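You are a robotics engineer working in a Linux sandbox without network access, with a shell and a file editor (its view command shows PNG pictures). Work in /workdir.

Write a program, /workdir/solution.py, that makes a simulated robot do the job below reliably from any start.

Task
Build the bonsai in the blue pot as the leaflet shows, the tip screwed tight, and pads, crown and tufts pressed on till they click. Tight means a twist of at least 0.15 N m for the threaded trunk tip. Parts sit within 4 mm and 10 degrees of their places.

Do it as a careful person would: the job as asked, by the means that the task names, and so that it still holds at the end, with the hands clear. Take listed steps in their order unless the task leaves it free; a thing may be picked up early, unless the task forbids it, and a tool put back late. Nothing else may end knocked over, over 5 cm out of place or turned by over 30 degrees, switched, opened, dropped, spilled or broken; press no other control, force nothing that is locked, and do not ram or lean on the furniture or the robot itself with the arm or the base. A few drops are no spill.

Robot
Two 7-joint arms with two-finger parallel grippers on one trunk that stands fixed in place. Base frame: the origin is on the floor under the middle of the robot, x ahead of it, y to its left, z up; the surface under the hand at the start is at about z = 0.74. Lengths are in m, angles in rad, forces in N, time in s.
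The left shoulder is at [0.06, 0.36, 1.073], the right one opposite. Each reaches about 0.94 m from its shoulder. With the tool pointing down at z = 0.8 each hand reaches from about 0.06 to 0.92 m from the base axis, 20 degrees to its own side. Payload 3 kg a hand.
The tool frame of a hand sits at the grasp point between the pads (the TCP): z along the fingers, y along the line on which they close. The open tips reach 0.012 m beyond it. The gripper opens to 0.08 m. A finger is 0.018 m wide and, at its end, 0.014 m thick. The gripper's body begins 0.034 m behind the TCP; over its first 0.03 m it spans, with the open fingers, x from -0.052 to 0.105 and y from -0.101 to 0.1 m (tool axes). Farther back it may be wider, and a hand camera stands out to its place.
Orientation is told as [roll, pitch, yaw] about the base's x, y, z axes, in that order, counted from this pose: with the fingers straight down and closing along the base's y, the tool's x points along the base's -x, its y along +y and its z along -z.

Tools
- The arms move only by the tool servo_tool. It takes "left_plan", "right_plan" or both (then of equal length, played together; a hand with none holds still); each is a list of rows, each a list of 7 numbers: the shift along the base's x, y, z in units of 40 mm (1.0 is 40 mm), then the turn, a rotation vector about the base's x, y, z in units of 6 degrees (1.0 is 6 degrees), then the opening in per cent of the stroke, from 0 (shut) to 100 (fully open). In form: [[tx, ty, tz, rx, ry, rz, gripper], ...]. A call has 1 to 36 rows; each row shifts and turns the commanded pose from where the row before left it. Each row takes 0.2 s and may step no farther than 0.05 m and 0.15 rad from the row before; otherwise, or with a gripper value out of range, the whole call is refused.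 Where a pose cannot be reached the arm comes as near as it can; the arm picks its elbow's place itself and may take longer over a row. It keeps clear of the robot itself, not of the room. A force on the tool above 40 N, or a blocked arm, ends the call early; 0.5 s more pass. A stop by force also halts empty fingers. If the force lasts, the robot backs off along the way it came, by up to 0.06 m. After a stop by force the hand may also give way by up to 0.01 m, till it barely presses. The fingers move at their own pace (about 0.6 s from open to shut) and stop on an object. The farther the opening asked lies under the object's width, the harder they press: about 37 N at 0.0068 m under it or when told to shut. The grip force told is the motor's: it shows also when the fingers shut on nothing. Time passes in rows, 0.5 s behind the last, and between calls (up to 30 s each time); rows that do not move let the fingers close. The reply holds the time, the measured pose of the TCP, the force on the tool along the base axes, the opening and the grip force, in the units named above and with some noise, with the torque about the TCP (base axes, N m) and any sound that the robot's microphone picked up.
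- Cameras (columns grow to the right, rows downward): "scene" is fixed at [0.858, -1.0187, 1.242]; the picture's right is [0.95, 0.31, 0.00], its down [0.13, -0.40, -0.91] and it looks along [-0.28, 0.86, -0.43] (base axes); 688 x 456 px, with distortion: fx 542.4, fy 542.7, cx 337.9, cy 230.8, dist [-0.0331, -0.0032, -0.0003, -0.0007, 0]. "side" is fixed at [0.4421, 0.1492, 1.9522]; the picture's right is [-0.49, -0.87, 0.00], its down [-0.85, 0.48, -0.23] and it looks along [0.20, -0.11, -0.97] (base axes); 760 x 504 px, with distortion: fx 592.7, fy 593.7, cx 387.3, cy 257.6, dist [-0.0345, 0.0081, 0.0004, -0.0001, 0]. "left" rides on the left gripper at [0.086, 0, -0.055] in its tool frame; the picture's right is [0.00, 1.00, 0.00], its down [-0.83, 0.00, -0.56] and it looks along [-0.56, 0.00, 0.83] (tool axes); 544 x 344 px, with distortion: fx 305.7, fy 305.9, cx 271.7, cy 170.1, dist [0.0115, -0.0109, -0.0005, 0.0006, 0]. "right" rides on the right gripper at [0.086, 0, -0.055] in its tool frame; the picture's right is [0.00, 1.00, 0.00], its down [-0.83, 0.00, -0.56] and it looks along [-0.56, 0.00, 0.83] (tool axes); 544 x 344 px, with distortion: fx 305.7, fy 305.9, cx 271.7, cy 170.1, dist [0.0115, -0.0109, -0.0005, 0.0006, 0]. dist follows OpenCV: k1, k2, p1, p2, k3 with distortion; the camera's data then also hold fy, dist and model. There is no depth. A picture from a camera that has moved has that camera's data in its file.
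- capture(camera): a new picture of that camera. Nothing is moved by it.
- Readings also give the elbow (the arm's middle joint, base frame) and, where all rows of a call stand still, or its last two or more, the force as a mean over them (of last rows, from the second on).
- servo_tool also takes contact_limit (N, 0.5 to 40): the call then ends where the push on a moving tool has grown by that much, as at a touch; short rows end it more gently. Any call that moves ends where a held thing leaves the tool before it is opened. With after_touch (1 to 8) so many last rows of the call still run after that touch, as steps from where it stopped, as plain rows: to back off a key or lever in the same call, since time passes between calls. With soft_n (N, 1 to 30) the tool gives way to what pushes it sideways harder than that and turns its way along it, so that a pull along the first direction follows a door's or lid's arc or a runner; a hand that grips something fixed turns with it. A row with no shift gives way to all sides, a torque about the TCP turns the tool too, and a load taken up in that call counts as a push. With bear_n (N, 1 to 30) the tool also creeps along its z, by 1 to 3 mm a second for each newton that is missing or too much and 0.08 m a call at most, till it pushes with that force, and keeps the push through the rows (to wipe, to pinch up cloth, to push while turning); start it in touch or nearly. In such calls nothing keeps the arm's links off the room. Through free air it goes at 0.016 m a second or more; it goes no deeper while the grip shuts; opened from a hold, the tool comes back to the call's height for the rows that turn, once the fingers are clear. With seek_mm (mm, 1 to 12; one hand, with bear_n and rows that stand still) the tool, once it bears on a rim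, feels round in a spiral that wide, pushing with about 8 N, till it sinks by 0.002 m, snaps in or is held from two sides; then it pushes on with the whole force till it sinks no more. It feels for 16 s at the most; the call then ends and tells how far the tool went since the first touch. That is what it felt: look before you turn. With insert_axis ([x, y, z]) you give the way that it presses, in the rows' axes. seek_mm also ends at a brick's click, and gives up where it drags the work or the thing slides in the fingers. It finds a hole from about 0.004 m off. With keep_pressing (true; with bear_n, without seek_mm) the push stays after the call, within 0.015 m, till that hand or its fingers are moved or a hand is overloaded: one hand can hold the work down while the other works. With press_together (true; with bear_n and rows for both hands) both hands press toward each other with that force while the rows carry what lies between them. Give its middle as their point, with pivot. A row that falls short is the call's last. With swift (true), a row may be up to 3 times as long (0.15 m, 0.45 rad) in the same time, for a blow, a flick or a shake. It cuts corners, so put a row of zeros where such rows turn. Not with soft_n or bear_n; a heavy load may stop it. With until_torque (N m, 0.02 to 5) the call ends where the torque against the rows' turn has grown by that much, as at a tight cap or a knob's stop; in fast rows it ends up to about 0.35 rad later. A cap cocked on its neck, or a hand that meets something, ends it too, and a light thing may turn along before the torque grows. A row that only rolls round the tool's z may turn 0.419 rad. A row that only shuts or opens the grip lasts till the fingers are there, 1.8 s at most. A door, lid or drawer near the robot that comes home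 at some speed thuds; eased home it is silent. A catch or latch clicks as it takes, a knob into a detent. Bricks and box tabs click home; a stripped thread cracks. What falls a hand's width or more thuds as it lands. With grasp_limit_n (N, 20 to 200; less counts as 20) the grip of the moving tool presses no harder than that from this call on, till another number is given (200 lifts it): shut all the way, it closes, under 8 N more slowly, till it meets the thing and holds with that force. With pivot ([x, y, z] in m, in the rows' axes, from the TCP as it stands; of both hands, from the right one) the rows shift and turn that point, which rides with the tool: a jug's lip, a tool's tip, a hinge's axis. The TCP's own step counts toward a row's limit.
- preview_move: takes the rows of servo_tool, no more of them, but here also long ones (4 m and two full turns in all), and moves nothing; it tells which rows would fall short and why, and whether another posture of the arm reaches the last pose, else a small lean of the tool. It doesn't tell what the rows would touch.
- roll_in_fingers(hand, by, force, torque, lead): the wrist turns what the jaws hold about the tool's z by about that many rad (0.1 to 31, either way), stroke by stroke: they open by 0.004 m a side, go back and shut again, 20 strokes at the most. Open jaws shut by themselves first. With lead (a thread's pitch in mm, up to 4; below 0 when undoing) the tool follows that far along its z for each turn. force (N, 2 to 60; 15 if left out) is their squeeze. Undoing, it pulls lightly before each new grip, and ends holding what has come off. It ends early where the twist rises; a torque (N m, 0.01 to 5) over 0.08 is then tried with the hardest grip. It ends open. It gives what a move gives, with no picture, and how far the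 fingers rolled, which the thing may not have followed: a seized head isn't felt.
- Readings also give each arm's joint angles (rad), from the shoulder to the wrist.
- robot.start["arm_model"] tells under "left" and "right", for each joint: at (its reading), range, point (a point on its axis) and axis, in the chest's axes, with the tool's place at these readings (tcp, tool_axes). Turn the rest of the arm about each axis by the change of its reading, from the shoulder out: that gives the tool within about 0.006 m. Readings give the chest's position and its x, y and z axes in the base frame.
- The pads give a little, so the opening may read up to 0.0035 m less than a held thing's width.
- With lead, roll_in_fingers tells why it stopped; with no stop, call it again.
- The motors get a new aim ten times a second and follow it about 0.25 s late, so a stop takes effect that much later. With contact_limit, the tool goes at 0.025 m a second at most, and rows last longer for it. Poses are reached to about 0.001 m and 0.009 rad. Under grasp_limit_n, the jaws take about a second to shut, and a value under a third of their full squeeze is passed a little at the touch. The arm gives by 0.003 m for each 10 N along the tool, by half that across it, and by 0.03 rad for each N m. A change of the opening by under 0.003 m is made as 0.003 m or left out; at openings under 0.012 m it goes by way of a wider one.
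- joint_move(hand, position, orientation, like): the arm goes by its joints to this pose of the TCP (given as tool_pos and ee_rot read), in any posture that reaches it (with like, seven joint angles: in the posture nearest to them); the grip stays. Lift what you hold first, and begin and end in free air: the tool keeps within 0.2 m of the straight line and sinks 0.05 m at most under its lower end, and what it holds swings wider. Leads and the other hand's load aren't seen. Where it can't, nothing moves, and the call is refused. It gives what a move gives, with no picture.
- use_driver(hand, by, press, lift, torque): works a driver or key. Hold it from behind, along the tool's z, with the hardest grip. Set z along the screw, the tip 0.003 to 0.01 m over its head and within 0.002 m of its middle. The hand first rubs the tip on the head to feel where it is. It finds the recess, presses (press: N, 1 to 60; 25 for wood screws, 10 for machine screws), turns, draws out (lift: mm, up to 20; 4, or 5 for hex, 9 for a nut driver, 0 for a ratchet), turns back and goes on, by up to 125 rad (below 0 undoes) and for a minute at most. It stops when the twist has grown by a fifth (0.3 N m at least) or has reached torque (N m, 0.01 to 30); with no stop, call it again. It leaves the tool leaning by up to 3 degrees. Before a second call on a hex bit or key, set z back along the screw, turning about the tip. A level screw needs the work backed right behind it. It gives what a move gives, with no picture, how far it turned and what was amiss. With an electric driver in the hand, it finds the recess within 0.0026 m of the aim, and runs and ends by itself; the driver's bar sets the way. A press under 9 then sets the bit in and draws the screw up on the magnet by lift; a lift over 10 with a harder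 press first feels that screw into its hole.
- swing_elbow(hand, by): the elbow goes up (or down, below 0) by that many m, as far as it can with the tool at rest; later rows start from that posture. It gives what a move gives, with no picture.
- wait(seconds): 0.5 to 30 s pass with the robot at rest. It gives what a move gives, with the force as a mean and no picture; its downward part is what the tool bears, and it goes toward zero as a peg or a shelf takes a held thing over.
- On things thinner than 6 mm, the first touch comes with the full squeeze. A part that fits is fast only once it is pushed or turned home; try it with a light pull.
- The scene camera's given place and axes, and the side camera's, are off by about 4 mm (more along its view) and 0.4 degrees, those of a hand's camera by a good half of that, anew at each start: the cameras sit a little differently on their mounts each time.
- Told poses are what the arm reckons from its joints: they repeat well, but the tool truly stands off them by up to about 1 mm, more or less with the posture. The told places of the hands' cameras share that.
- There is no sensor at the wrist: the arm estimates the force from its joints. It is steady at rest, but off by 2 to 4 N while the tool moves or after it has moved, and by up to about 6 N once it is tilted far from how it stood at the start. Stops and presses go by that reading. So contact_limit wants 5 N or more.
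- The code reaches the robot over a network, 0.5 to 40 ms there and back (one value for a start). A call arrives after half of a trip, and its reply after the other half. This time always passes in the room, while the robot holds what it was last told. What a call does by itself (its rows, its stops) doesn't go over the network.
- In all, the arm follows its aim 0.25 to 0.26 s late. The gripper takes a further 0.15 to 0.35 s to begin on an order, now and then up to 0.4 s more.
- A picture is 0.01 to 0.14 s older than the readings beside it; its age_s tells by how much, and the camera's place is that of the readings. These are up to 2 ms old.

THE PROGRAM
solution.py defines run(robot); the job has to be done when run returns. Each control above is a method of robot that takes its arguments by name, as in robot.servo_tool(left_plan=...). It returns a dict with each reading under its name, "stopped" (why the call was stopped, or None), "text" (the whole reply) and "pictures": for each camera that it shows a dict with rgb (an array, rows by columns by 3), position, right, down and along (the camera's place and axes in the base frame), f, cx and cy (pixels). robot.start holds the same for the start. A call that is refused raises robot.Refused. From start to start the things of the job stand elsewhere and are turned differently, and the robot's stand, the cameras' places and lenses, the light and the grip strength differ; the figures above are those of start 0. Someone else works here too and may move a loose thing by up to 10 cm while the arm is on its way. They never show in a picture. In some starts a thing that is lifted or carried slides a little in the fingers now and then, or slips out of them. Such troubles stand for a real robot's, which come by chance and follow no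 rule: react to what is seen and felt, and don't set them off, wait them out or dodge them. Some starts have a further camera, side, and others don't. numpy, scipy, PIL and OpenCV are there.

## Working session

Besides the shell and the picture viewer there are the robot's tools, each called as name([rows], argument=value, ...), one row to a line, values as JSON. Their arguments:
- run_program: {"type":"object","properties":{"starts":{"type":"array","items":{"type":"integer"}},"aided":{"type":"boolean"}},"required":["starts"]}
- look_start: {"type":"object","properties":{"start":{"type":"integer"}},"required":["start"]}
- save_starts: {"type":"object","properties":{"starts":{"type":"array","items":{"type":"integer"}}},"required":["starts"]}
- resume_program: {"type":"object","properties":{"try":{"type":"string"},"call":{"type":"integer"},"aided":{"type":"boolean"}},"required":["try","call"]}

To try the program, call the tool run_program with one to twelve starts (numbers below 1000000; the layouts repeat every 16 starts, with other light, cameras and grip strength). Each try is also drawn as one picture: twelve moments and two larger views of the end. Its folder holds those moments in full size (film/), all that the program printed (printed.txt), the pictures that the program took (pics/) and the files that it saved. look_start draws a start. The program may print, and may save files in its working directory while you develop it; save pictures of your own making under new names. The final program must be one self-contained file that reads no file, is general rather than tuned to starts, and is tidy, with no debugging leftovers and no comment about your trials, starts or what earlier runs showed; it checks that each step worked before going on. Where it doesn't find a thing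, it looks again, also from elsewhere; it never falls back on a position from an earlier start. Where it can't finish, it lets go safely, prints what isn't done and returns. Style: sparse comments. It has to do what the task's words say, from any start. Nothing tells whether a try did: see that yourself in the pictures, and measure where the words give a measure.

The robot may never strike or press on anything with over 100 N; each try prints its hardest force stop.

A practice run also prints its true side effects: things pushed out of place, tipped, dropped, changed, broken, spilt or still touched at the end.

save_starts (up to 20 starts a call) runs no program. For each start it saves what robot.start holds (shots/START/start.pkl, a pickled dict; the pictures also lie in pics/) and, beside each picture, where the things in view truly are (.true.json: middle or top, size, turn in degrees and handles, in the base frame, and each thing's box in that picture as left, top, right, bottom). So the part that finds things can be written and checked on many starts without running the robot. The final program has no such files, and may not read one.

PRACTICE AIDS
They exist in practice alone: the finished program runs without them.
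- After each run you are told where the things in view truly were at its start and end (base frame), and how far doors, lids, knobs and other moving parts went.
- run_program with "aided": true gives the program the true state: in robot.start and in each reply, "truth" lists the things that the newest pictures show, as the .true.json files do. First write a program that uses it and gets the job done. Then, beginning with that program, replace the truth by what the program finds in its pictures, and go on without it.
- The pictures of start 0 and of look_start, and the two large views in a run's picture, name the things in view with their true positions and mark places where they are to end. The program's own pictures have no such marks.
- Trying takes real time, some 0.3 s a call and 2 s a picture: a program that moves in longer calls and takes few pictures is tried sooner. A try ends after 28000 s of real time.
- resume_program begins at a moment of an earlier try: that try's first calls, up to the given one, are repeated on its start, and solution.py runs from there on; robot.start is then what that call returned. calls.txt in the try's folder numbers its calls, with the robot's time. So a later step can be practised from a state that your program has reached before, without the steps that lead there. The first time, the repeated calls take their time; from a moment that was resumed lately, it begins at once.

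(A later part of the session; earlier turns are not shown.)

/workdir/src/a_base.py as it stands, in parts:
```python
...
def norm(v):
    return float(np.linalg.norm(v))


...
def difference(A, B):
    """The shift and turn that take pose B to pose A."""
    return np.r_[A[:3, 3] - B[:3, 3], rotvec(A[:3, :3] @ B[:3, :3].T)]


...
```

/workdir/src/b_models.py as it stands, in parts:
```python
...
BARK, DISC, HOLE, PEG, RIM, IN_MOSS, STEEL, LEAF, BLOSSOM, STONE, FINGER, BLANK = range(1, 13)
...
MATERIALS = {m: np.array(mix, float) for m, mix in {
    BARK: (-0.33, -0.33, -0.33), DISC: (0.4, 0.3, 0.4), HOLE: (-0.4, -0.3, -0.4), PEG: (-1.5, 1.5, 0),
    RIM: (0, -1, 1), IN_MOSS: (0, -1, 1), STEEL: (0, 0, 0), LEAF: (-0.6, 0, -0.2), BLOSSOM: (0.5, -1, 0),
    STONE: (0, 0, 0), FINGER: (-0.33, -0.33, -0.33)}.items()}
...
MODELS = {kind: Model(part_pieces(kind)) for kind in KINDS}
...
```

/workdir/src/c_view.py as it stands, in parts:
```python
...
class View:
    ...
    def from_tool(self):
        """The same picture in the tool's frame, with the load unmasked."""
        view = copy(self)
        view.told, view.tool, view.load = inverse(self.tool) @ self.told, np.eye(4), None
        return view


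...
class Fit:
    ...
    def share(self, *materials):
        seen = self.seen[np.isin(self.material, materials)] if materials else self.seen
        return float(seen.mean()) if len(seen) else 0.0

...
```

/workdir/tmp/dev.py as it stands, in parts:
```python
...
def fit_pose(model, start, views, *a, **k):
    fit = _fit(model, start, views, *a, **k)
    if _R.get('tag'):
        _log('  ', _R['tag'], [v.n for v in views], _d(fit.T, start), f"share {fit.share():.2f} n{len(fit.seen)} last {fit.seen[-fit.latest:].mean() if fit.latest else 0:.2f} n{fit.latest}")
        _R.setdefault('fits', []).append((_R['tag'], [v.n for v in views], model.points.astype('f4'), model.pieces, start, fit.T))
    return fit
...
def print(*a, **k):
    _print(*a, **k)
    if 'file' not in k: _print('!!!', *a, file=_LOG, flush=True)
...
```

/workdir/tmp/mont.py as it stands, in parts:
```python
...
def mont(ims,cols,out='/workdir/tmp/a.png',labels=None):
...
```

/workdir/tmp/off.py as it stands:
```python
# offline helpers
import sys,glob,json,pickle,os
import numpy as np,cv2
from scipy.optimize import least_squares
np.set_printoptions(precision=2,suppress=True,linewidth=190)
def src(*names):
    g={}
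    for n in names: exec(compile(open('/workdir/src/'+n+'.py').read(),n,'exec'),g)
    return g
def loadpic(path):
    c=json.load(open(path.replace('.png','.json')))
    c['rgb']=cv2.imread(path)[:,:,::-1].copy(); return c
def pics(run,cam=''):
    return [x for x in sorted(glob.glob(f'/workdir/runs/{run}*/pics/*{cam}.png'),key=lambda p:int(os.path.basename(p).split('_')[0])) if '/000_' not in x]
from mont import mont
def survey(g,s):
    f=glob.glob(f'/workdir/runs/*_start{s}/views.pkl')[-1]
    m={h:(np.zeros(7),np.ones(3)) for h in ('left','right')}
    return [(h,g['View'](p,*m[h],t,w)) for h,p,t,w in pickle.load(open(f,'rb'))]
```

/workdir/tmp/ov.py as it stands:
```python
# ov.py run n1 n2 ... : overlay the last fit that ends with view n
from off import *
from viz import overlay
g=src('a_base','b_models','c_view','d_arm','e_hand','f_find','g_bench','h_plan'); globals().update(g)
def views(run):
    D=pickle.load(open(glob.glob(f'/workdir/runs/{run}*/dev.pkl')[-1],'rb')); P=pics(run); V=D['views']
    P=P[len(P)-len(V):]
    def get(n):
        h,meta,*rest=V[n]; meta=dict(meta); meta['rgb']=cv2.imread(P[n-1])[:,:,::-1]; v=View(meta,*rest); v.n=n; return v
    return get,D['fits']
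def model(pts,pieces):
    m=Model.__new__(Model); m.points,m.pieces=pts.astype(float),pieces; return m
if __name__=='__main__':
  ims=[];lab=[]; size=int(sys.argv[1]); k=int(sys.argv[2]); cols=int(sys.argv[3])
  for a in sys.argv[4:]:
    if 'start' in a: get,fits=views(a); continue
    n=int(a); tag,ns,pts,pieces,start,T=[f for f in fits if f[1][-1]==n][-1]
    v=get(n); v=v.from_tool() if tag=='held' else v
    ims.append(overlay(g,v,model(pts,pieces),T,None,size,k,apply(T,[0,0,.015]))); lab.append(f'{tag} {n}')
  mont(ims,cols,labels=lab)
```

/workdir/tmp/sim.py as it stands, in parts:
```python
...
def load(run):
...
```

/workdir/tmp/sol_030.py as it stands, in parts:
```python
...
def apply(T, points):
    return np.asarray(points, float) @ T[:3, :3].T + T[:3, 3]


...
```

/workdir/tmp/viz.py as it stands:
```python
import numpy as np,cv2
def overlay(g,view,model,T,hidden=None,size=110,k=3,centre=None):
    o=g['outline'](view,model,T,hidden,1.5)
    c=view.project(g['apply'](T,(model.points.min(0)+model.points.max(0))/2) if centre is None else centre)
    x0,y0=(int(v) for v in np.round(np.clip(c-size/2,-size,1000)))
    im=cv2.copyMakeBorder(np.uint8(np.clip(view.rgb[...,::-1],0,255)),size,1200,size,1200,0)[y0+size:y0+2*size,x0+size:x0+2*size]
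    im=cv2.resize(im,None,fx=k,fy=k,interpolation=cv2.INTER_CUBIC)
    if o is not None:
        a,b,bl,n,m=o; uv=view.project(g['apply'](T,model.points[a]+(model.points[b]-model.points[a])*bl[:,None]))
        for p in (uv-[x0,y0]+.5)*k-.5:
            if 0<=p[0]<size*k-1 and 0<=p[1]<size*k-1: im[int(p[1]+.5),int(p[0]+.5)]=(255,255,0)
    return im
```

```bash
cd /workdir/runs; for r in 64 67 75; do echo == $r; awk '/>> confirm/{c=1;next} /== /{n=$3" "$4} c&&/built/{print n, $0; c=0}' 030_start$r/log.txt | sed 's/\[[0-9]*|[0-9]*|c[0-9]*\] *built \[[0-9]*\]//' | cut -c1-110; done | head -70; sed -n '/== 10 tip/,/== 11/p' 030_start64/log.txt | cut -c1-250
```

```text
== 64
0 large  [0.3 0.  0.1]mm [ 0.1 -0.   0.1]deg share 0.86 n91 last 0.86 n91
1 medium  [-0.5  0.1  0.7]mm [ 0.  -0.   0.1]deg share 0.88 n80 last 0.88 n80
2 small  [ 0.  -0.   0.8]mm [-0. -0.  0.]deg share 1.00 n65 last 1.00 n65
3 tuft  [-0.4 -0.1 -0.8]mm [ 0. -0. -0.]deg share 0.95 n76 last 0.95 n76
4 tuft  [ 0.3  0.1 -1. ]mm [ 0.  0. -0.]deg share 0.97 n69 last 0.97 n69
5 red  [0.  0.2 2.1]mm [-0.  -0.   0.8]deg share 0.45 n161 last 0.45 n161
6 yellow  [ 0.1  0.1 -0. ]mm [ 0.1  0.  -0.1]deg share 0.71 n187 last 0.71 n187
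7 blue  [ 0.2 -0.1  0.3]mm [ 0.  -0.   0.1]deg share 0.90 n213 last 0.90 n213
8 white  [ 0.  -0.1  0.4]mm [-0.  -0.  -0.2]deg share 0.83 n121 last 0.83 n121
9 orange  [-0.   0.   0.6]mm [ 0.1  0.1 -0.4]deg share 0.96 n179 last 0.96 n179
10 tip  [ 0.2 -0.1  0.2]mm [-0.   0.   0.1]deg share 1.00 n86 last 1.00 n86
11 pad  [-0.5 -0.2 -0.7]mm [ 0. -0. -0.]deg share 0.95 n93 last 0.95 n93
12 pad  [-0.2 -0.1 -0.3]mm [-0. -0. -0.]deg share 0.99 n118 last 0.99 n118
13 pad  [-0.  -0.1 -1.6]mm [ 0.  0. -0.]deg share 1.00 n115 last 1.00 n115
14 pad  [-0.  -0.2 -1.5]mm [ 0.   0.  -0.1]deg share 1.00 n117 last 1.00 n117
15 pad  [-0.1  0.   0.7]mm [ 0. -0. -0.]deg share 0.91 n44 last 0.91 n44
16 pad  [-0.2  0.1 -0.7]mm [-0.  -0.   0.1]deg share 1.00 n102 last 1.00 n102
17 pad  [ 0.1 -0.1 -0.5]mm [-0. -0. -0.]deg share 0.99 n74 last 0.99 n74
18 pad  [ 0.   0.1 -0.9]mm [0. 0. 0.]deg share 1.00 n70 last 1.00 n70
19 crown  [ 0.2 -0.2  0.5]mm [0. 0. 0.]deg share 0.99 n72 last 0.99 n72
== 67
0 large  [-0.2  0.2 -1.3]mm [-0. -0.  0.]deg share 0.85 n86 last 0.85 n86
1 medium  [-0.3 -0.1  0.9]mm [ 0. -0. -0.]deg share 1.00 n57 last 1.00 n57
2 small  [0.3 0.1 0.2]mm [-0.  0. -0.]deg share 1.00 n62 last 1.00 n62
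3 tuft  [-0.1  0.1 -0.9]mm [-0. -0.  0.]deg share 0.95 n66 last 0.95 n66
4 tuft  [ 0.1 -0.1 -1.2]mm [ 0.  0. -0.]deg share 0.96 n68 last 0.96 n68
5 red  [ 0.  -0.1  6.6]mm [-0.   0.   0.6]deg share 0.34 n166 last 0.34 n166
6 yellow  [-0.  -0.1  1.6]mm [ 0.2 -0.1 -0. ]deg share 0.57 n187 last 0.57 n187
7 blue  [-0.  -0.   1.1]mm [0.1 0.  2.6]deg share 0.87 n214 last 0.87 n214
8 white  [0.  0.4 1.6]mm [-0. -0.  3.]deg share 0.67 n86 last 0.67 n86
9 orange  [0.3 0.6 1. ]mm [-0.2  0.  -0.2]deg share 0.90 n169 last 0.90 n169
10 tip  [-0.1 -0.1  1.9]mm [0. 0. 0.]deg share 1.00 n58 last 1.00 n58
11 pad  [-0.1  0.  -0.8]mm [0. 0. 0.]deg share 0.83 n90 last 0.83 n90
12 pad  [-0.1  0.  -1.8]mm [-0.  -0.   0.1]deg share 0.94 n82 last 0.94 n82
13 pad  [-0.2  0.  -0.9]mm [0. 0. 0.]deg share 0.98 n113 last 0.98 n113
14 pad  [-0.1 -0.3 -1. ]mm [0. 0. 0.]deg share 1.00 n120 last 1.00 n120
15 pad  [ 0.1  0.6 -3.2]mm [-0.  0.  0.]deg share 0.88 n60 last 0.88 n60
16 pad  [-0.5  0.1  0.8]mm [ 0. -0. -0.]deg share 0.98 n55 last 0.98 n55
17 pad  [-1.   0.2 -1.9]mm [ 0. -0.  0.]deg share 0.95 n73 last 0.95 n73
18 pad  [-0.1 -0.  -0.4]mm [-0. -0. -0.]deg share 0.95 n74 last 0.95 n74
19 crown  [-0.5  0.4  1.6]mm [-0.  -0.   0.1]deg share 0.98 n49 last 0.98 n49
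== 75
0 large  [-0.   0.4  0.7]mm [-0.  0.  0.]deg share 0.82 n94 last 0.82 n94
1 medium  [-0.1  0.   1. ]mm [-0.  0. -0.]deg share 1.00 n76 last 1.00 n76
2 small  [-0.1  0.3  0.4]mm [ 0. -0.  0.]deg share 0.90 n63 last 0.90 n63
3 tuft  [-0.1 -0.1 -0.9]mm [ 0. -0.  0.]deg share 0.98 n65 last 0.98 n65
4 tuft  [-0.1 -0.2 -0.8]mm [ 0. -0.  0.]deg share 0.97 n75 last 0.97 n75
5 red  [0.1 0.2 1.9]mm [ 0.  -0.   0.7]deg share 0.42 n160 last 0.42 n160
6 yellow  [0.  0.2 0.1]mm [ 0.   0.1 -0.2]deg share 0.59 n187 last 0.59 n187
7 blue  [ 0.2 -0.   0.4]mm [-0.1 -0.   2.2]deg share 0.75 n216 last 0.75 n216
8 white  [-0.2 -0.1  0.9]mm [ 0.  -0.   1.3]deg share 0.69 n108 last 0.69 n108
9 orange  [-0.2  0.1  0.4]mm [-0.1  0.1 -1. ]deg share 0.92 n181 last 0.92 n181
10 tip  [ 0.1  0.1 -0.5]mm [ 0. -0.  0.]deg share 1.00 n85 last 1.00 n85
11 pad  [ 0.1 -0.2 -0.9]mm [ 0.  0. -0.]deg share 0.90 n83 last 0.90 n83
12 pad  [ 0.2 -0.3 -0.9]mm [0. 0. 0.]deg share 0.97 n114 last 0.97 n114
13 pad  [ 0.2  0.2 -1.3]mm [ 0.   0.  -0.1]deg share 1.00 n98 last 1.00 n98
14 pad  [ 1.  -0.3 -1.3]mm [-0.  0. -0.]deg share 0.97 n116 last 0.97 n116
15 pad  [-1.1  0.   1.4]mm [ 0. -0.  0.]deg share 0.89 n113 last 0.89 n113
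16 pad  [-0.7 -0.8  0.8]mm [ 0.  -0.   0.1]deg share 0.92 n103 last 0.92 n103
17 pad  [ 0.1 -0.2 -1.4]mm [ 0.  0. -0.]deg share 0.99 n71 last 0.99 n71
18 pad  [ 0.1 -0.2  1.7]mm [ 0.  0. -0.]deg share 1.00 n22 last 1.00 n22
19 crown  [ 0.  -0.3  1.8]mm [ 0.  0. -0.]deg share 0.92 n50 last 0.92 n50
[798|138|c431] == 10 tip
[798|141|c431] plan tip left cost 2.38 lean -115 w 26 at [-4.  0.  8.] drop 0 from [507.2 140.5 762.4] z[0.18, -0.16, -0.97] h-124.6 to [692.5 -46.5 937.1] z[0.89, 0.16, 0.42] h-170.0
[806|141|c433]    part [120] [-2.7  1.2 -0. ]mm [-1.2 -0.6  3.7]deg share 1.00 n86 last 1.00 n86
[808|141|c436]    part [120, 121] [-0.1  0.2  0. ]mm [0.7 0.2 0.3]deg share 0.99 n202 last 1.00 n116
[816|141|c443]    held [122] [ 0.2 -0.2  0.1]mm [ 0.   0.  -0.1]deg share 0.90 n104 last 0.90 n104
[818|141|c444]   took tip w 0.0243 grip 43.5
[828|141|c447]    held [123] [-0.1 -0.  -0.5]mm [-0.1  1.3  0.1]deg share 0.86 n104 last 0.86 n104
[828|142|c447]    pot [123] [0. 0. 0.]mm [0. 0. 0.]deg share 0.00 n0 last 0.00 n0
[830|142|c450]    held [124] [-0.5  0.  -0.8]mm [-0.1  0.5  0.1]deg share 0.96 n104 last 0.96 n104
[830|142|c450]    pot [123, 124] [0. 0. 0.]mm [0. 0. 0.]deg share 0.00 n0 last 0.00 n0
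[835|142|c453]   lowered to 9.9 (asked 3) off [ 0.  -0.4  9.9]mm [-0.5 -0.3 -0. ]deg F [-11.4, 0.9, -4.6] w 0.0243
[835|142|c454]     left stopped: stopped in row 3 (left hand): it sank and bears again, or is held from two sides; the commanded pose is now the measured one | heard None F [-10.8, 1.4, -5.0] w 0.0241 z 0.9409 [(' first touch', [-0.0001, -0.0001, 0.0
[840|142|c454]   pressed 8 seek 3 off [-0.9 -0.1  4.2]mm [-0.2 -0.3  0.9]deg F [-10.8, 1.4, -5.0] w 0.0241
[851|142|c457]     travel left [-0.3 -0.3  0.3]mm [0. 0. 0.]deg ik [-0.4, -0.84, -0.02, 2.77, -0.01, 1.21, -0.41] real [0.49, -1.15, -0.73, 2.72, -0.66, 1.48, 0.22]
[854|142|c458]     unwound left [0.49, -1.15, -0.73, 2.72, -0.66, 1.48, 0.22] [-0.39, -0.84, -0.02, 2.77, -0.02, 1.22, -0.4]
[859|143|c460]    pot [125] [-0.  -0.2  0.4]mm [-0.  -0.   0.1]deg share 0.79 n737 last 0.79 n737
[867|143|c468]     right stopped: None | heard None F [0.0, 0.9, 1.5] w 0.0389 z 0.9457 [('ngers rolled', 19.024)]
[933|143|c469]     right stopped: the twist at the wrist rose to the torque asked for | heard None F [0.0, 1.0, 0.5] w 0.0394 z 0.9446 [('ngers rolled', 6.37)]
[991|143|c477]     right stopped: stopped in row 2 (right hand): the torque grew by the amount asked; the commanded pose is now the measured one | heard None F [0.1, 1.8, 1.3] w 0.0248 z 0.9448 []
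[996|143|c481]     right stopped: stopped in row 2 (right hand): the torque grew by the amount asked; the commanded pose is now the measured one | heard None F [0.4, 1.7, 1.0] w 0.0247 z 0.945 []
[1000|143|c484] >> confirm 
[1000|143|c485]    pot [126] [0.2 0.3 0. ]mm [-0.  0. -0.]deg share 0.74 n869 last 0.74 n869
[1000|143|c485]    built [126] [ 0.2 -0.1  0.2]mm [-0.   0.   0.1]deg share 1.00 n86 last 1.00 n86
[1000|143|c485] == 11 pad on the red section
```

```bash
cd /workdir/runs; for r in 64 67 69 71 75 79; do echo == $r; sed -n '/== 0 large/,/== 3 tuft/p' 030_start$r/log.txt | grep -E 'plan|held|lowered|!!!' | sed 's/\[[0-9]*|[0-9]*|c[0-9]*\] *//; s/ from .* to / to /; s/deg F.*//; s/(asked -3) off//; s/ n[0-9]* last.*//' | awk '/^held/{if(h++>0)next} /^plan/{h=0} {print}' | cut -c1-130 | awk '/^lowered/{printf " L%s", $3; last=$0; next} {if(last){print "  ",last; last=""}; print}END{if(last)print "  ",last}'; done
```

```text
== 64
plan large rock right cost 0.62 lean -8 w 36 at [0.  0.  7.5] drop 0 to [ 667.8 -126.9  804.2] z[-0.09, -0.11, -0.99] h-130.0
held [33] [-0.2  0.5 -1. ]mm [0.1 0.1 0. ]deg share 0.59
 L6.8 L1.4   lowered to 1.4  [-1.3 -1.2  1.4]mm [ 0.1 -0.1  0. ]
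plan medium rock right cost 0.86 lean -0 w 28 at [0.  0.  7.5] drop 0 to [ 729.7 -122.8  800.3] z[-0.0, 0.0, -1.0] h-60.0
!!! medium rock: the medium rock is not where it was
plan medium rock right cost 0.94 lean -0 w 28 at [0.  0.  7.5] drop 0 to [ 729.8 -123.2  800.4] z[0.0, -0.0, -1.0] h-78.7
held [53] [-1.1  1.1 -1.1]mm [ 0.   0.2 -0. ]deg share 0.62
 L5.0 L-0.2   lowered to -0.2  [ 0.9 -1.6 -0.2]mm [-0.  -0.2  0.1]
plan small rock right cost 1.27 lean -0 w 22 at [0.  0.  7.5] drop 0 to [637.8   7.5 798.3] z[0.0, 0.0, -1.0] h140.0
held [59] [ 1.2  0.  -1.3]mm [-0.1  0.4 -0. ]deg share 0.98
 L-0.7   lowered to -0.7  [-0.4  0.1 -0.7]mm [-0.2 -0.2  0.2]
== 67
plan large rock left cost 0.58 lean -8 w 36 at [0.  0.  7.5] drop 0 to [662.  -45.4 803.9] z[-0.11, -0.09, -0.99] h-140.0
held [26] [ 2.8  0.5 -1.6]mm [0.1 0.6 0. ]deg share 0.93
 L-1.1   lowered to -1.1  [ 0.1 -0.6 -1.1]mm [-0.2 -0.1  0. ]
plan medium rock right cost 2.88 lean -36 w 28 at [-4.  0.  8.] drop 0 to [723.5 -55.  801.3] z[0.0, 0.59, -0.81] h90.0
held [32] [ 3.   0.6 -0.3]mm [0.  1.1 0. ]deg share 0.96
 L4.1 L5.7 L-1.1   lowered to -1.1  [ 0.3 -1.5 -1.1]mm [ 0.1  0.3 -0.3]
plan small rock right cost 1.55 lean -8 w 22 at [0.  0.  7.5] drop 0 to [659.5  90.6 797.9] z[-0.09, 0.11, -0.99] h130.0
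held [38] [ 1.2  0.4 -1.1]mm [-0.   0.3 -0. ]deg share 0.98
 L-1.1   lowered to -1.1  [ 0.1  0.8 -1.1]mm [ 0.2  0.2 -0.2]
== 69
plan large rock right cost 0.58 lean -8 w 36 at [0.  0.  7.5] drop 0 to [593.  -58.9 805.5] z[-0.11, 0.09, -0.99] h140.0
!!! large rock: the large rock is not where it was
plan large rock right cost 0.58 lean -8 w 36 at [0.  0.  7.5] drop 0 to [592.8 -58.7 806.2] z[-0.11, 0.09, -0.99] h142.4
held [37] [ 5.4  0.2 -0.6]mm [0.1 0.5 0. ]deg share 0.89
 L7.6 L7.9 L5.5 L6.9 L6.1 L8.2 L8.5 L8.5 L5.7 L4.6 L6.4 L6.6 L7.1   lowered to 7.1  [0.4 3.4 7.1]mm [-0.2  0.1  0.1]
!!! large rock: the large rock did not find its hollow
plan large rock left cost 0.60 lean -8 w 36 at [0.  0.  7.5] drop 0 to [592.7 -58.7 806.2] z[-0.1, 0.09, -0.99] h136.7
held [54] [ 1.8 -1.  -2.9]mm [-0.1  0.2 -0. ]deg share 0.95
 L6.0 L0.5   lowered to 0.5  [-0.4  1.3  0.5]mm [-0.1 -0.3  0.2]
plan medium rock right cost 0.87 lean -0 w 28 at [0.  0.  7.5] drop 0 to [ 594.1 -120.4  801.6] z[-0.0, 0.0, -1.0] h-10.0
held [60] [ 4.6 -0.1 -0.8]mm [-0.   0.3 -0. ]deg share 0.94
 L7.1 L7.8 L0.8   lowered to 0.8  [-1.7 -0.1  0.8]mm [-0.1 -0.   0.1]
plan small rock right cost 1.80 lean -8 w 22 at [0.  0.  7.5] drop 0 to [728.5 -34.  799.5] z[-0.13, 0.05, -0.99] h160.0
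!!! small rock: the small rock is not where it was
plan small rock left cost 1.96 lean -0 w 22 at [0.  0.  7.5] drop 0 to [728.  -34.2 800.3] z[-0.0, -0.0, -1.0] h46.8
held [79] [-0.3  0.2 -1.2]mm [-0.   0.4 -0. ]deg share 1.00
!!! small rock: no clear way for the left arm
!!! small rock: no clear way for the left arm
== 71
plan large rock left cost 0.63 lean -8 w 36 at [0.  0.  7.5] drop 0 to [558.4 -50.9 804.1] z[-0.1, -0.09, -0.99] h-136.8
held [40] [ 2.6 -0.7 -1.2]mm [-0.   0.8 -0. ]deg share 0.93
 L7.6 L7.9 L8.1 L8.8 L1.9   lowered to 1.9  [-0.7  0.7  1.9]mm [-0.1  0.   0.1]
plan medium rock right cost 0.78 lean -0 w 28 at [0.  0.  7.5] drop 0 to [619.7 -58.7 800.3] z[0.0, 0.0, -1.0] h-90.0
held [46] [ 1.8  0.  -1.9]mm [-0.   0.4  0. ]deg share 0.89
 L-1.0   lowered to -1.0  [ 0.2  0.6 -1. ]mm [-0.   0.4 -0. ]
plan small rock left cost 1.30 lean -0 w 22 at [0.  0.  7.5] drop 0 to [552.7  86.7 798.3] z[0.0, 0.0, -1.0] h130.0
held [52] [ 0.6  0.4 -0.7]mm [0.1 0.3 0. ]deg share 1.00
 L4.9 L5.1 L0.1   lowered to 0.1  [ 1.  -1.4  0.1]mm [-0.2 -0.4 -0. ]
== 75
plan large rock left cost 1.07 lean -0 w 36 at [0.  0.  7.5] drop 0 to [795.1  54.6 804.6] z[0.0, 0.0, -1.0] h-30.0
held [28] [ 0.2 -0.7 -0.9]mm [-0.  -0.2 -0. ]deg share 0.74
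 L-0.0   lowered to -0.0  [ 0.1 -0.9 -0. ]mm [-0.2  0.2 -0.4]
plan medium rock left cost 0.78 lean -0 w 28 at [0.  0.  7.5] drop 0 to [791.3 116.9 800.6] z[0.0, 0.0, -1.0] h10.0
held [34] [-1.5 -0.3 -0.3]mm [-0.   0.4  0. ]deg share 0.92
 L-0.2   lowered to -0.2  [ 1.1  0.1 -0.2]mm [-0.3  0.1  0.1]
plan small rock right cost 1.28 lean -0 w 22 at [0.  0.  7.5] drop 0 to [660.3  26.4 798.6] z[0.0, 0.0, -1.0] h-130.0
held [40] [-0.8  0.2 -0.2]mm [0. 0. 0.]deg share 0.93
 L-1.0   lowered to -1.0  [-0.4  0.1 -1. ]mm [0.2 0.3 0.1]
== 79
plan large rock right cost 0.61 lean -8 w 36 at [0.  0.  7.5] drop 0 to [556.8 -50.5 806.1] z[-0.13, -0.05, -0.99] h-160.0
held [42] [ 1.3  0.9 -0.8]mm [ 0.1 -0.1  0. ]deg share 0.88
 L7.4 L2.7   lowered to 2.7  [-1.1 -0.7  2.7]mm [-0.2 -0.2 -0. ]
plan medium rock right cost 0.81 lean -0 w 28 at [0.  0.  7.5] drop 0 to [610.4 -78.8 802.1] z[0.0, 0.0, -1.0] h-110.0
held [48] [ 0.2 -0.3  0.2]mm [-0.1  0.  -0. ]deg share 1.00
 L-0.3   lowered to -0.3  [ 0.8 -0.6 -0.3]mm [-0.  -0.1 -0. ]
plan small rock left cost 1.35 lean -0 w 22 at [0.  0.  7.5] drop 0 to [600.2  80.2 800.1] z[-0.0, 0.0, -1.0] h110.0
held [54] [-0.3 -0.1  0. ]mm [ 0.  -0.1  0. ]deg share 0.81
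 L5.7 L0.2   lowered to 0.2  [-0.8  1.1  0.2]mm [-0.1  0.1 -0.3]
```

```bash
cd /workdir/runs; for r in 64 67 69 71 75 79; do echo == $r; python3 - $r <<'E'
import re,sys,numpy as np
L=open(f'030_start{sys.argv[1]}/log.txt').read().split('\n'); n=0
for l in L:
    if '] plan ' in l: n=0; k=l.split('plan ')[1][:12]
    m=re.search(r'held \[\d+\] \[(.*?)\]mm \[(.*?)\]deg share (\S+)',l)
    if m:
        n+=1; d=np.array(m[1].split(),float); a=np.array(m[2].split(),float)
        if n>1 and (np.linalg.norm(d)>1.5 or np.linalg.norm(a)>2 or float(m[3])<.6): print(k,n,l[:110])
    if '!!!' in l: print(l[:100])
E
done
```

```text
== 64
large rock r 2 [272|51|c118]    held [34] [ 2.3  0.1 -1. ]mm [-0.1  0.4 -0. ]deg share 0.97 n79 last 0.97 n79
!!! medium rock: the medium rock is not where it was
medium rock  2 [389|85|c182]    held [54] [ 1.9 -0.6 -0.1]mm [-0.   0.4 -0. ]deg share 0.99 n67 last 0.99 n67
crown right  2 [1328|165|c700]    held [178] [ 2.4  0.1 -0.3]mm [ 0.  -0.6  0. ]deg share 0.96 n90 last 0.96 n90
!!! The bonsai is built.
== 67
medium rock  2 [229|37|c102]    held [33] [ 1.6  0.  -0.5]mm [0.  0.9 0. ]deg share 0.94 n47 last 0.94 n47
medium rock  3 [232|37|c106]    held [34] [ 1.7  0.1 -0.8]mm [0.  0.8 0. ]deg share 0.87 n47 last 0.87 n47
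tuft left co 2 [330|49|c163]    held [45] [ 1.4 -0.1 -0.7]mm [-0.  -0.1  0. ]deg share 0.95 n55 last 0.95 n55
!!! tuft: the tuft is not where it was
pad right co 2 [938|96|c457]    held [119] [-2.2  0.  -0.8]mm [0.  0.2 0. ]deg share 0.99 n72 last 0.99 n72
pad right co 3 [1009|100|c507]    held [132] [-1.1  0.4 -1.1]mm [ 0.  -0.1  0. ]deg share 0.89 n76 last 0.89 n76
pad right co 2 [1110|106|c571]    held [149] [-1.   0.7 -0.9]mm [0.1 0.3 0. ]deg share 0.92 n66 last 0.92 n66
crown left c 2 [1154|108|c599]    held [155] [ 4.  -0.1  0.1]mm [ 0.  -0.8 -0. ]deg share 0.99 n77 last 0.99 n77
crown left c 3 [1158|108|c603]    held [156] [ 1.1 -0.  -1.1]mm [0. 0. 0.]deg share 0.83 n76 last 0.83 n76
!!! The bonsai is built.
== 69
!!! large rock: the large rock is not where it was
!!! large rock: the large rock did not find its hollow
!!! small rock: the small rock is not where it was
!!! small rock: no clear way for the left arm
!!! small rock: no clear way for the left arm
== 71
!!! large rock: the fingers met something beside the tip
large rock l 3 [260|87|c104]    held [42] [-0.6 -0.7  1.2]mm [-0.2 -0.1 -0. ]deg share 0.99 n97 last 0.99 n97
!!! tip: no grasp takes the tip to its place
!!! tip: no grasp takes the tip to its place
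!!! tip: no grasp takes the tip to its place
!!! Not done: tip, pad on the red section, pad on the red section, pad on the yellow section, pad on
== 75
large rock l 2 [237|90|c87]    held [29] [ 1.2 -0.8 -0.9]mm [0.1 0.2 0. ]deg share 0.95 n80 last 0.95 n80
tuft left co 2 [407|125|c184]    held [53] [ 1.4  0.1 -0.7]mm [ 0.  -0.7 -0. ]deg share 0.98 n58 last 0.98 n58
!!! white section: the white is not where it was
tip left cos 3 [701|152|c362]    held [106] [ 0.4  0.3 -1.5]mm [-0.   1.  -0.1]deg share 0.95 n97 last 0.95 n97
pad left cos 3 [862|156|c403]    held [113] [-1.8  0.1  0.6]mm [-0.   1.1  0. ]deg share 0.94 n122 last 0.94 n122
pad left cos 3 [1027|181|c498]    held [134] [-1.6 -0.3  0.4]mm [-0.   0.4 -0. ]deg share 0.97 n91 last 0.97 n91
pad right co 2 [1146|190|c567]    held [151] [ 1.9  0.  -0.7]mm [-0.  -2.6 -0. ]deg share 0.93 n98 last 0.93 n98
pad right co 3 [1149|190|c571]    held [152] [-2.7  0.1  0.7]mm [0.  1.8 0. ]deg share 0.98 n89 last 0.98 n89
crown right  2 [1220|194|c613]    held [163] [ 4.8  0.4 -0.3]mm [ 0.  -0.6  0. ]deg share 0.90 n93 last 0.90 n93
!!! The bonsai is built.
== 79
!!! large rock: the white is not where it was
large rock r 3 [272|67|c119]    held [44] [ 1.6  0.7 -1.5]mm [-0.   0.6 -0. ]deg share 0.85 n75 last 0.85 n75
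!!! white section: no grasp takes the white to its place
!!! white section: no grasp takes the white to its place
!!! white section: no grasp takes the white to its place
!!! Not done: white section, orange section, tip, pad on the red section, pad on the red section, pa
```

```bash
cd /workdir/runs; for r in 64 67 75; do echo == $r; sed -n '/== 11 pad/,$p' 030_start$r/log.txt | grep -E 'lowered|pressed|plan' | sed 's/\[[0-9]*|[0-9]*|c[0-9]*\] *//; s/ at .* to / to /; s/deg F.*//; s/(asked -2) off//; s/mm.*//; s/ z\[.*\]//' | tr '\n' ' ' | sed 's/plan /\n/g; s/  */ /g' | cut -c1-220; echo; done;  sed -n '/== 19/,$p' 030_start75/log.txt | cut -c1-200
```

```text
== 64

pad left cost 0.74 lean 8 w 52 to [715.7 49.1 842.2] h90.0 lowered to 0.2 [-0. 0.4 0.2] pressed 19 seek 0 off [ 0.1 0.4 -1.2] 
pad right cost 0.32 lean -0 w 52 to [656.4 52.2 839.8] h-30.0 lowered to 1.4 [0.7 0.2 1.4] pressed 19 seek 0 off [0.6 0.4 0.1] 
pad right cost 0.28 lean -0 w 52 to [ 700.9 -151.1 865.8] h120.0 lowered to 7.3 [-0.2 0.8 7.3] pressed 19 seek 6 off [-1. 1.1 0.2] 
pad right cost 0.39 lean -0 w 52 to [ 752.5 -122.7 865.8] h170.0 lowered to 8.6 [ 0.1 -0. 8.6] pressed 19 seek 6 off [-1.3 0.6 0.4] 
pad right cost 0.57 lean -8 w 52 to [778.7 -56. 894.2] h20.0 lowered to 1.2 [0.5 0.9 1.2] pressed 19 seek 0 off [ 0.8 0.9 -0.1] 
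pad right cost 1.14 lean 8 w 52 to [764.8 1.4 895.3] h-100.0 lowered to 6.8 [-0.1 -0.2 6.8] pressed 19 seek 6 off [1. 1.5 0. ] 
pad right cost 0.24 lean -0 w 52 to [683.1 7.8 917.8] h-90.0 lowered to 1.5 [0.3 0.2 1.5] pressed 19 seek 0 off [0.4 0.3 1.3] pressed 24 seek 0 off [0.1 0.5 0.2] 
pad right cost 0.23 lean -0 w 52 to [709.2 -97.4 943.8] h120.0 lowered to 1.1 [-0.3 0.4 1.1] pressed 19 seek 0 off [-0.4 0.8 -0. ] 
crown right cost 0.68 lean 15 w 58 to [704.4 -47. 973.6] h-100.0 lowered to 9.3 [-0. -0.2 9.3] pressed 19 seek 6 off [-0.6 -2.5 0.4] 

== 67

pad left cost 1.23 lean 22 w 52 to [745.1 120.6 841.4] h60.0 lowered to 0.3 [0.2 0.8 0.3] pressed 19 seek 0 off [ 0.5 0.8 -1.2] 
pad left cost 0.57 lean 8 w 52 to [685.6 133.5 841.9] h150.0 lowered to 8.4 [-0.4 -0.1 8.4] pressed 19 seek 6 off [-1.1 1.2 -0.2] 
pad right cost 0.56 lean -8 w 52 to [690. -77. 867.9] h110.0 lowered to 1.4 [ 0.4 -0.6 1.4] pressed 19 seek 0 off [ 0.2 -0.9 0.1] 
pad right cost 0.28 lean -0 w 52 to [745.3 -58.9 865.5] h160.0 lowered to 1.4 [-1. 0.5 1.4] pressed 19 seek 0 off [-0.7 0.7 0.9] pressed 24 seek 0 off [-0.8 1.1 0.1] 
pad right cost 0.65 lean -15 w 52 to [783.8 1. 893.7] h10.0 lowered to 1.1 [0.3 0.6 1.1] pressed 19 seek 0 off [ 0.9 0.6 -0.3] 
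pad right cost 2.19 lean 15 w 52 to [781.8 58.8 895.3] h-120.0 lowered to 7.8 [-0.1 -0.5 7.8] pressed 19 seek 6 off [-0.6 -1.2 0.4] 
pad right cost 0.66 lean 8 w 52 to [702.5 85.2 919.9] h-110.0 lowered to 8.6 [-0.1 0.1 8.6] pressed 19 seek 6 off [-0. -1.6 0.7] 
pad right cost 0.30 lean -0 w 52 to [705.1 -23. 943.5] h-70.0 lowered to 1.5 [ 0.7 -0.1 1.5] pressed 19 seek 0 off [ 0.9 -0.3 0.4] 
crown left cost 0.25 lean -0 w 58 to [710.7 28.2 971. ] h70.0 lowered to 10.1 [ 0.4 0.1 10.1] pressed 19 seek 6 off [1.6 4.3 0.4] 

== 75

pad left cost 0.60 lean 8 w 52 to [619.3 105.1 842.6] h180.0 lowered to 6.6 [-0.8 -0.2 6.6] pressed 19 seek 6 off [-2.8 -0.4 0.3] 
pad left cost 0.28 lean -0 w 52 to [613.9 44.5 840.1] h60.0 lowered to 1.3 [-0.1 -0.1 1.3] pressed 19 seek 0 off [0.1 0.2 0.2] 
pad left cost 1.31 lean 8 w 52 to [816.6 89.7 868.6] h160.0 lowered to 0.3 [-1. 0.6 0.3] 
pad right cost 0.93 lean 22 w 52 to [497.2 -30. 756.6] h180.0 
pad left cost 0.64 lean -8 w 52 to [787.5 142.2 868.6] h-100.0 lowered to 0.3 [-0.1 -0.2 0.3] pressed 19 seek 0 off [ 0.1 -0.3 -0.1] pressed 24 seek 0 off [-0. -0.5 -0.9] 
pad right cost 1.86 lean -43 w 52 to [717.7 168.5 895.7] h-20.0 lowered to 8.1 [-0.4 0.1 8.1] pressed 19 seek 6 off [-1.5 0.7 0.3] 
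pad right cost 0.92 lean -15 w 52 to [664.5 152.4 894.4] h-10.0 lowered to 0.5 [0.2 0.5 0.5] pressed 19 seek 0 off [ 0.2 0.9 -0.7] 
pad right cost 0.30 lean -0 w 52 to [657.4 70.7 918.1] h-0.0 lowered to 2.3 [0.7 0.6 2.3] pressed 19 seek 0 off [0.8 0.9 1. ] 
pad right cost 0.84 lean 22 w 52 to [758.9 93.1 946.1] h-150.0 lowered to 8.0 [-0.2 0.2 8. ] pressed 19 seek 6 off [-1.4 -0.6 -0.2] 
crown right cost 0.50 lean -15 w 58 to [708.9 89.9 974. ] h20.0 lowered to 11.0 [ 0.1 -0.1 11. ] pressed 19 seek 6 off [4.3 1.8 1.8] 

[1195|193|c601] == 19 crown on the tip
[1195|194|c601] plan crown right cost 0.50 lean -15 w 58 at [0. 0. 5.] drop 0 from [ 653.8 -410.   756.5] z[-0.26, 0.0, -0.97] h180.0 to [708.9  89.9 974. ] z[0.24, 0.09, -0.97] h20.0
[1203|194|c603]    part [160] [3.2 0.3 0.1]mm [ 0. -0.  0.]deg share 0.81 n100 last 0.81 n100
[1204|194|c605]    part [160, 161] [ 1.3 -0.4  0.1]mm [-0. -0. -0.]deg share 0.83 n243 last 0.83 n143
[1210|194|c610]    held [162] [-0.6  0.  -1.4]mm [ 0.   0.2 -0. ]deg share 0.93 n88 last 0.93 n88
[1212|194|c611]   took crown w 0.055 grip 36.2
[1220|194|c613]    held [163] [ 4.8  0.4 -0.3]mm [ 0.  -0.6  0. ]deg share 0.90 n93 last 0.90 n93
[1220|194|c613]    pot [163] [-0.1  0.3  0. ]mm [ 0.  -0.  -0.6]deg share 0.78 n288 last 0.78 n288
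[1220|194|c613]    built [163] [ 0.2 -0.3 -0.1]mm [ 0.  0. -0.]deg share 0.39 n31 last 0.39 n31
[1222|194|c615]    held [164] [ 1.4 -0.1 -0.5]mm [-0.  -0.2 -0. ]deg share 0.88 n92 last 0.88 n92
[1222|194|c615]    pot [163, 164] [-0.5  0.1  0.2]mm [ 0. -0. -0.]deg share 0.79 n607 last 0.79 n320
[1222|194|c615]    built [163, 164] [ 0.5 -0.3 -0.1]mm [0.  0.1 0. ]deg share 0.37 n46 last 0.47 n15
[1226|194|c618]   lowered to 11.0 (asked -2) off [ 0.1 -0.1 11. ]mm [ 0.2 -0.3 -0.2]deg F [-1.1, -0.4, 0.5] w 0.055
[1226|194|c619]     right stopped: stopped in row 3 (right hand): it sank and bears again, or is held from two sides; the commanded pose is now the measured one | heard snap F [-0.1, -1.4, 1.3] w 0.05
[1231|194|c619]   pressed 19 seek 6 off [4.3 1.8 1.8]mm [-0.1 -0.2 -0.1]deg F [-0.1, -1.4, 1.3] w 0.055
[1235|194|c621] >> confirm 
[1235|194|c622]    pot [165] [-0.6 -0.3  0.1]mm [ 0.  -0.   0.1]deg share 0.84 n284 last 0.84 n284
[1235|194|c622]    built [165] [ 0.  -0.3  1.8]mm [ 0.  0. -0.]deg share 0.92 n50 last 0.92 n50
!!! The bonsai is built.
```

```bash
cd /workdir; cat > solution.py <<'E'
def run(robot):
    for by in (0.15, 0.15, -0.03, 0.15):
        r=robot.swing_elbow(hand='left', by=by)
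        print(r['t'], r['left_joint angles'], r['left_elbow'], r['left_tool_pos'], r['left_ee_rot'], r['stopped'])
    print(r['text'][-400:])
E
cd tmp; cat > q3.py <<'E'
from ov import *
for run,ns in (('030_start64',(177,178,179)),('030_start67',(154,155,156)),('030_start75',(162,163,164))):
    get,fits=views(run)
    f0=[f for f in fits if f[0]=='held' and f[1][-1]==ns[0]][0]
    for mix in ((-.6,0,-.2),(-.3,1,-.7),(0,1,-1),(-.6,1,-.4)):
        MATERIALS[LEAF][:]=mix; T=f0[4]; out=[]
        for n in ns:
            fit=fit_pose(MODELS['crown'],T,[get(n).from_tool()],np.array([0.003, 0.001, 0.003, 0.01, 0.05, 0.01]),(14,10,6,4,3))
            out.append(f'{difference(fit.T,T)[:3]*1e3} {fit.share():.2f}'); 
            if n==ns[0]: T=fit.T
        print(run,mix,*out)
E
python3 q3.py
```

```text
030_start64 (-0.6, 0, -0.2) [ 1.7   0.01 -0.13] 0.86 [ 2.38  0.05 -0.31] 0.96 [ 2.48  0.06 -0.38] 0.95
030_start64 (-0.3, 1, -0.7) [2.42 0.18 2.48] 0.87 [ 1.86 -0.16 -2.69] 0.98 [ 2.02 -0.1  -2.61] 0.98
030_start64 (0, 1, -1) [-2.29 -0.06 -1.68] 0.74 [-0.13  0.17  0.54] 0.80 [0.04 0.16 0.56] 0.75
030_start64 (-0.6, 1, -0.4) [2.69 0.09 1.96] 0.81 [ 1.75 -0.12 -2.31] 0.97 [ 1.88 -0.08 -2.28] 0.96
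030_start67 (-0.6, 0, -0.2) [ 0.96  0.24 -0.89] 0.79 [ 3.96 -0.06  0.09] 0.99 [ 3.88 -0.05  0.05] 0.82
030_start67 (-0.3, 1, -0.7) [2.79 0.15 1.75] 0.89 [-1.19 -0.05 -1.14] 0.41 [ 0.74 -0.03  0.25] 0.40
030_start67 (0, 1, -1) [2.65 0.16 1.57] 0.90 [-1.75 -0.1  -1.3 ] 0.52 [ 0.81 -0.07  0.35] 0.49
030_start67 (-0.6, 1, -0.4) [3.01 0.07 1.72] 0.86 [-0.44  0.02 -0.63] 0.57 [ 0.06  0.02 -0.28] 0.53
030_start75 (-0.6, 0, -0.2) [-0.56  0.03 -1.44] 0.93 [ 4.79  0.36 -0.14] 0.95 [ 0.1   0.5  -0.65] 0.85
030_start75 (-0.3, 1, -0.7) [2.77 0.09 0.61] 0.89 [-1.67  0.22 -0.49] 0.81 [ 1.12 -0.09 -0.25] 0.91
030_start75 (0, 1, -1) [2.71 0.05 0.73] 0.93 [-1.77  0.27 -0.4 ] 0.78 [ 0.65  0.   -0.33] 0.89
030_start75 (-0.6, 1, -0.4) [3.13 0.13 0.34] 0.89 [-0.69  0.12 -0.68] 0.79 [ 2.08 -0.41  0.3 ] 0.86
```

resume_program(try="030_start71", call=51)

```text
start 71: the program ran to its end; ended at 146 s after 4 calls; force stops 0; side effects: none; picture: runs/033_start71/film.png
truly, at the start (base frame, m): glazed pot middle [0.591, 0.015, 0.839], turned -89.0 degrees; large rock middle [0.396, 0.103, 0.76], turned -67.0 degrees; medium rock middle [0.449, 0.036, 0.755], turned -103.0 degrees; small rock middle [0.444, -0.059, 0.753], turned -47.0 degrees; thickest trunk section middle [0.446, 0.329, 0.768], turned -176.0 degrees; thick trunk section middle [0.419, 0.521, 0.759], turned 131.0 degrees; medium trunk section middle [0.415, 0.209, 0.767], turned -94.0 degrees; thin trunk section middle [0.678, 0.39, 0.759], turned 104.0 degrees; thinnest trunk section middle [0.539, 0.241, 0.768], turned 7.0 degrees; blossom tuft middle [0.385, -0.054, 0.75], turned -159.0 degrees; blossom tuft middle [0.754, 0.061, 0.75], turned 133.0 degrees; foliage pad middle [0.382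, 0.023, 0.75], turned -76.0 degrees; foliage pad middle [0.411, -0.137, 0.75], turned -92.0 degrees; foliage pad middle [0.585, -0.2, 0.75], turned 57.0 degrees; foliage pad middle [0.748, -0.184, 0.75], turned 63.0 degrees; foliage pad middle [0.395, -0.392, 0.75], turned -96.0 degrees
truly, at the end (base frame, m): glazed pot middle [0.591, 0.015, 0.839], turned -89.0 degrees; large rock middle [0.396, 0.103, 0.76], turned -67.0 degrees; medium rock middle [0.449, 0.036, 0.755], turned -103.0 degrees; small rock middle [0.444, -0.059, 0.753], turned -47.0 degrees; thickest trunk section middle [0.446, 0.329, 0.768], turned -176.0 degrees; thick trunk section middle [0.419, 0.521, 0.759], turned 131.0 degrees; medium trunk section middle [0.415, 0.209, 0.767], turned -94.0 degrees; thin trunk section middle [0.678, 0.39, 0.759], turned 104.0 degrees; thinnest trunk section middle [0.539, 0.241, 0.768], turned 7.0 degrees; blossom tuft middle [0.385, -0.054, 0.75], turned -159.0 degrees; blossom tuft middle [0.754, 0.061, 0.75], turned 133.0 degrees; foliage pad middle [0.382, 0.023, 0.75], turned -76.0 degrees; foliage pad middle [0.411, -0.137, 0.75], turned -92.0 degrees; foliage pad middle [0.585, -0.2, 0.75], turned 57.0 degrees; foliage pad middle [0.748, -0.184, 0.75], turned 63.0 degrees; foliage pad middle [0.395, -0.392, 0.75], turned -96.0 degrees
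141.9 [0.651, 0.791, -0.379, 1.457, 0.291, 1.037, 1.606] [0.3001, 0.2161, 1.2411] [0.7191, 0.115, 0.8705] [0.078, -0.031, 1.4] None
143.0 [0.487, 0.756, -0.162, 1.463, 0.112, 1.014, 1.702] [0.3101, 0.2431, 1.2468] [0.7189, 0.1149, 0.8706] [0.078, -0.031, 1.4] None
144.5 [0.866, 0.89, -0.686, 1.438, 0.565, 1.105, 1.47] [0.2851, 0.1761, 1.2222] [0.7195, 0.115, 0.8704] [0.078, -0.03, 1.4] None
145.9 [0.529, 0.764, -0.218, 1.461, 0.157, 1.019, 1.677] [0.3079, 0.2359, 1.246] [0.7195, 0.1152, 0.8704] [0.079, -0.033, 1.4] None
s: [0.3301, -0.4801, 1.0799]
right_ee_rot: [-0.004, 0.0, 0.0]
right_force: [0.4, 0.2, 0.4]
right_moment: [-0.04, -0.06, 0.01]
right_gripper_width: 0.08
right_finger_force: 0.1
right_joint angles: [-0.08, -0.88, -0.297, 2.766, -0.244, 1.241, -0.192]
right_elbow: [-0.1349, -0.3691, 1.3353]
chest position: [0.0, 0.0, 1.073]
chest axes: [[1.0, 0.0001, 0.0], [-0.0001, 1.0, -0.0001], [0.0, 0.0001, 1.0]]
```

```bash
cd /workdir/tmp; cp sol_030.py ../solution.py; cat viz.py; python3 ov.py 260 2 3 030_start64 177 178 179 030_start67 154 155 156 030_start75 162 163 164; python3 - <<'E'
import pickle
D=pickle.load(open('/workdir/runs/030_start75/dev.pkl','rb'))
print([(f[0],f[1]) for f in D['fits'][-12:]])
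E
cat > q4.py <<'E'
from ov import *
ims=[]
for run,ns in (('030_start64',(177,178,179)),('030_start67',(154,155,156)),('030_start75',(162,163,164))):
    get,fits=views(run)
    for n in ns:
        f=[f for f in fits if f[0]=='held' and f[1][-1]==n][0]
        ims.append(overlay(g,get(n).from_tool(),MODELS['crown'],f[5],None,230,2,apply(f[5],[0,0,.015])))
mont(ims,3)
E
python3 q4.py
```

```text
import numpy as np,cv2
def overlay(g,view,model,T,hidden=None,size=110,k=3,centre=None):
    o=g['outline'](view,model,T,hidden,1.5)
    c=view.project(g['apply'](T,(model.points.min(0)+model.points.max(0))/2) if centre is None else centre)
    x0,y0=(int(v) for v in np.round(np.clip(c-size/2,-size,1000)))
    im=cv2.copyMakeBorder(np.uint8(np.clip(view.rgb[...,::-1],0,255)),size,1200,size,1200,0)[y0+size:y0+2*size,x0+size:x0+2*size]
    im=cv2.resize(im,None,fx=k,fy=k,interpolation=cv2.INTER_CUBIC)
    if o is not None:
        a,b,bl,n,m=o; uv=view.project(g['apply'](T,model.points[a]+(model.points[b]-model.points[a])*bl[:,None]))
        for p in (uv-[x0,y0]+.5)*k-.5:
            if 0<=p[0]<size*k-1 and 0<=p[1]<size*k-1: im[int(p[1]+.5),int(p[0]+.5)]=(255,255,0)
    return im
[('built', [159]), ('part', [160]), ('part', [160, 161]), ('held', [162]), ('held', [163]), ('pot', [163]), ('built', [163]), ('held', [164]), ('pot', [163, 164]), ('built', [163, 164]), ('pot', [165]), ('built', [165])]
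```

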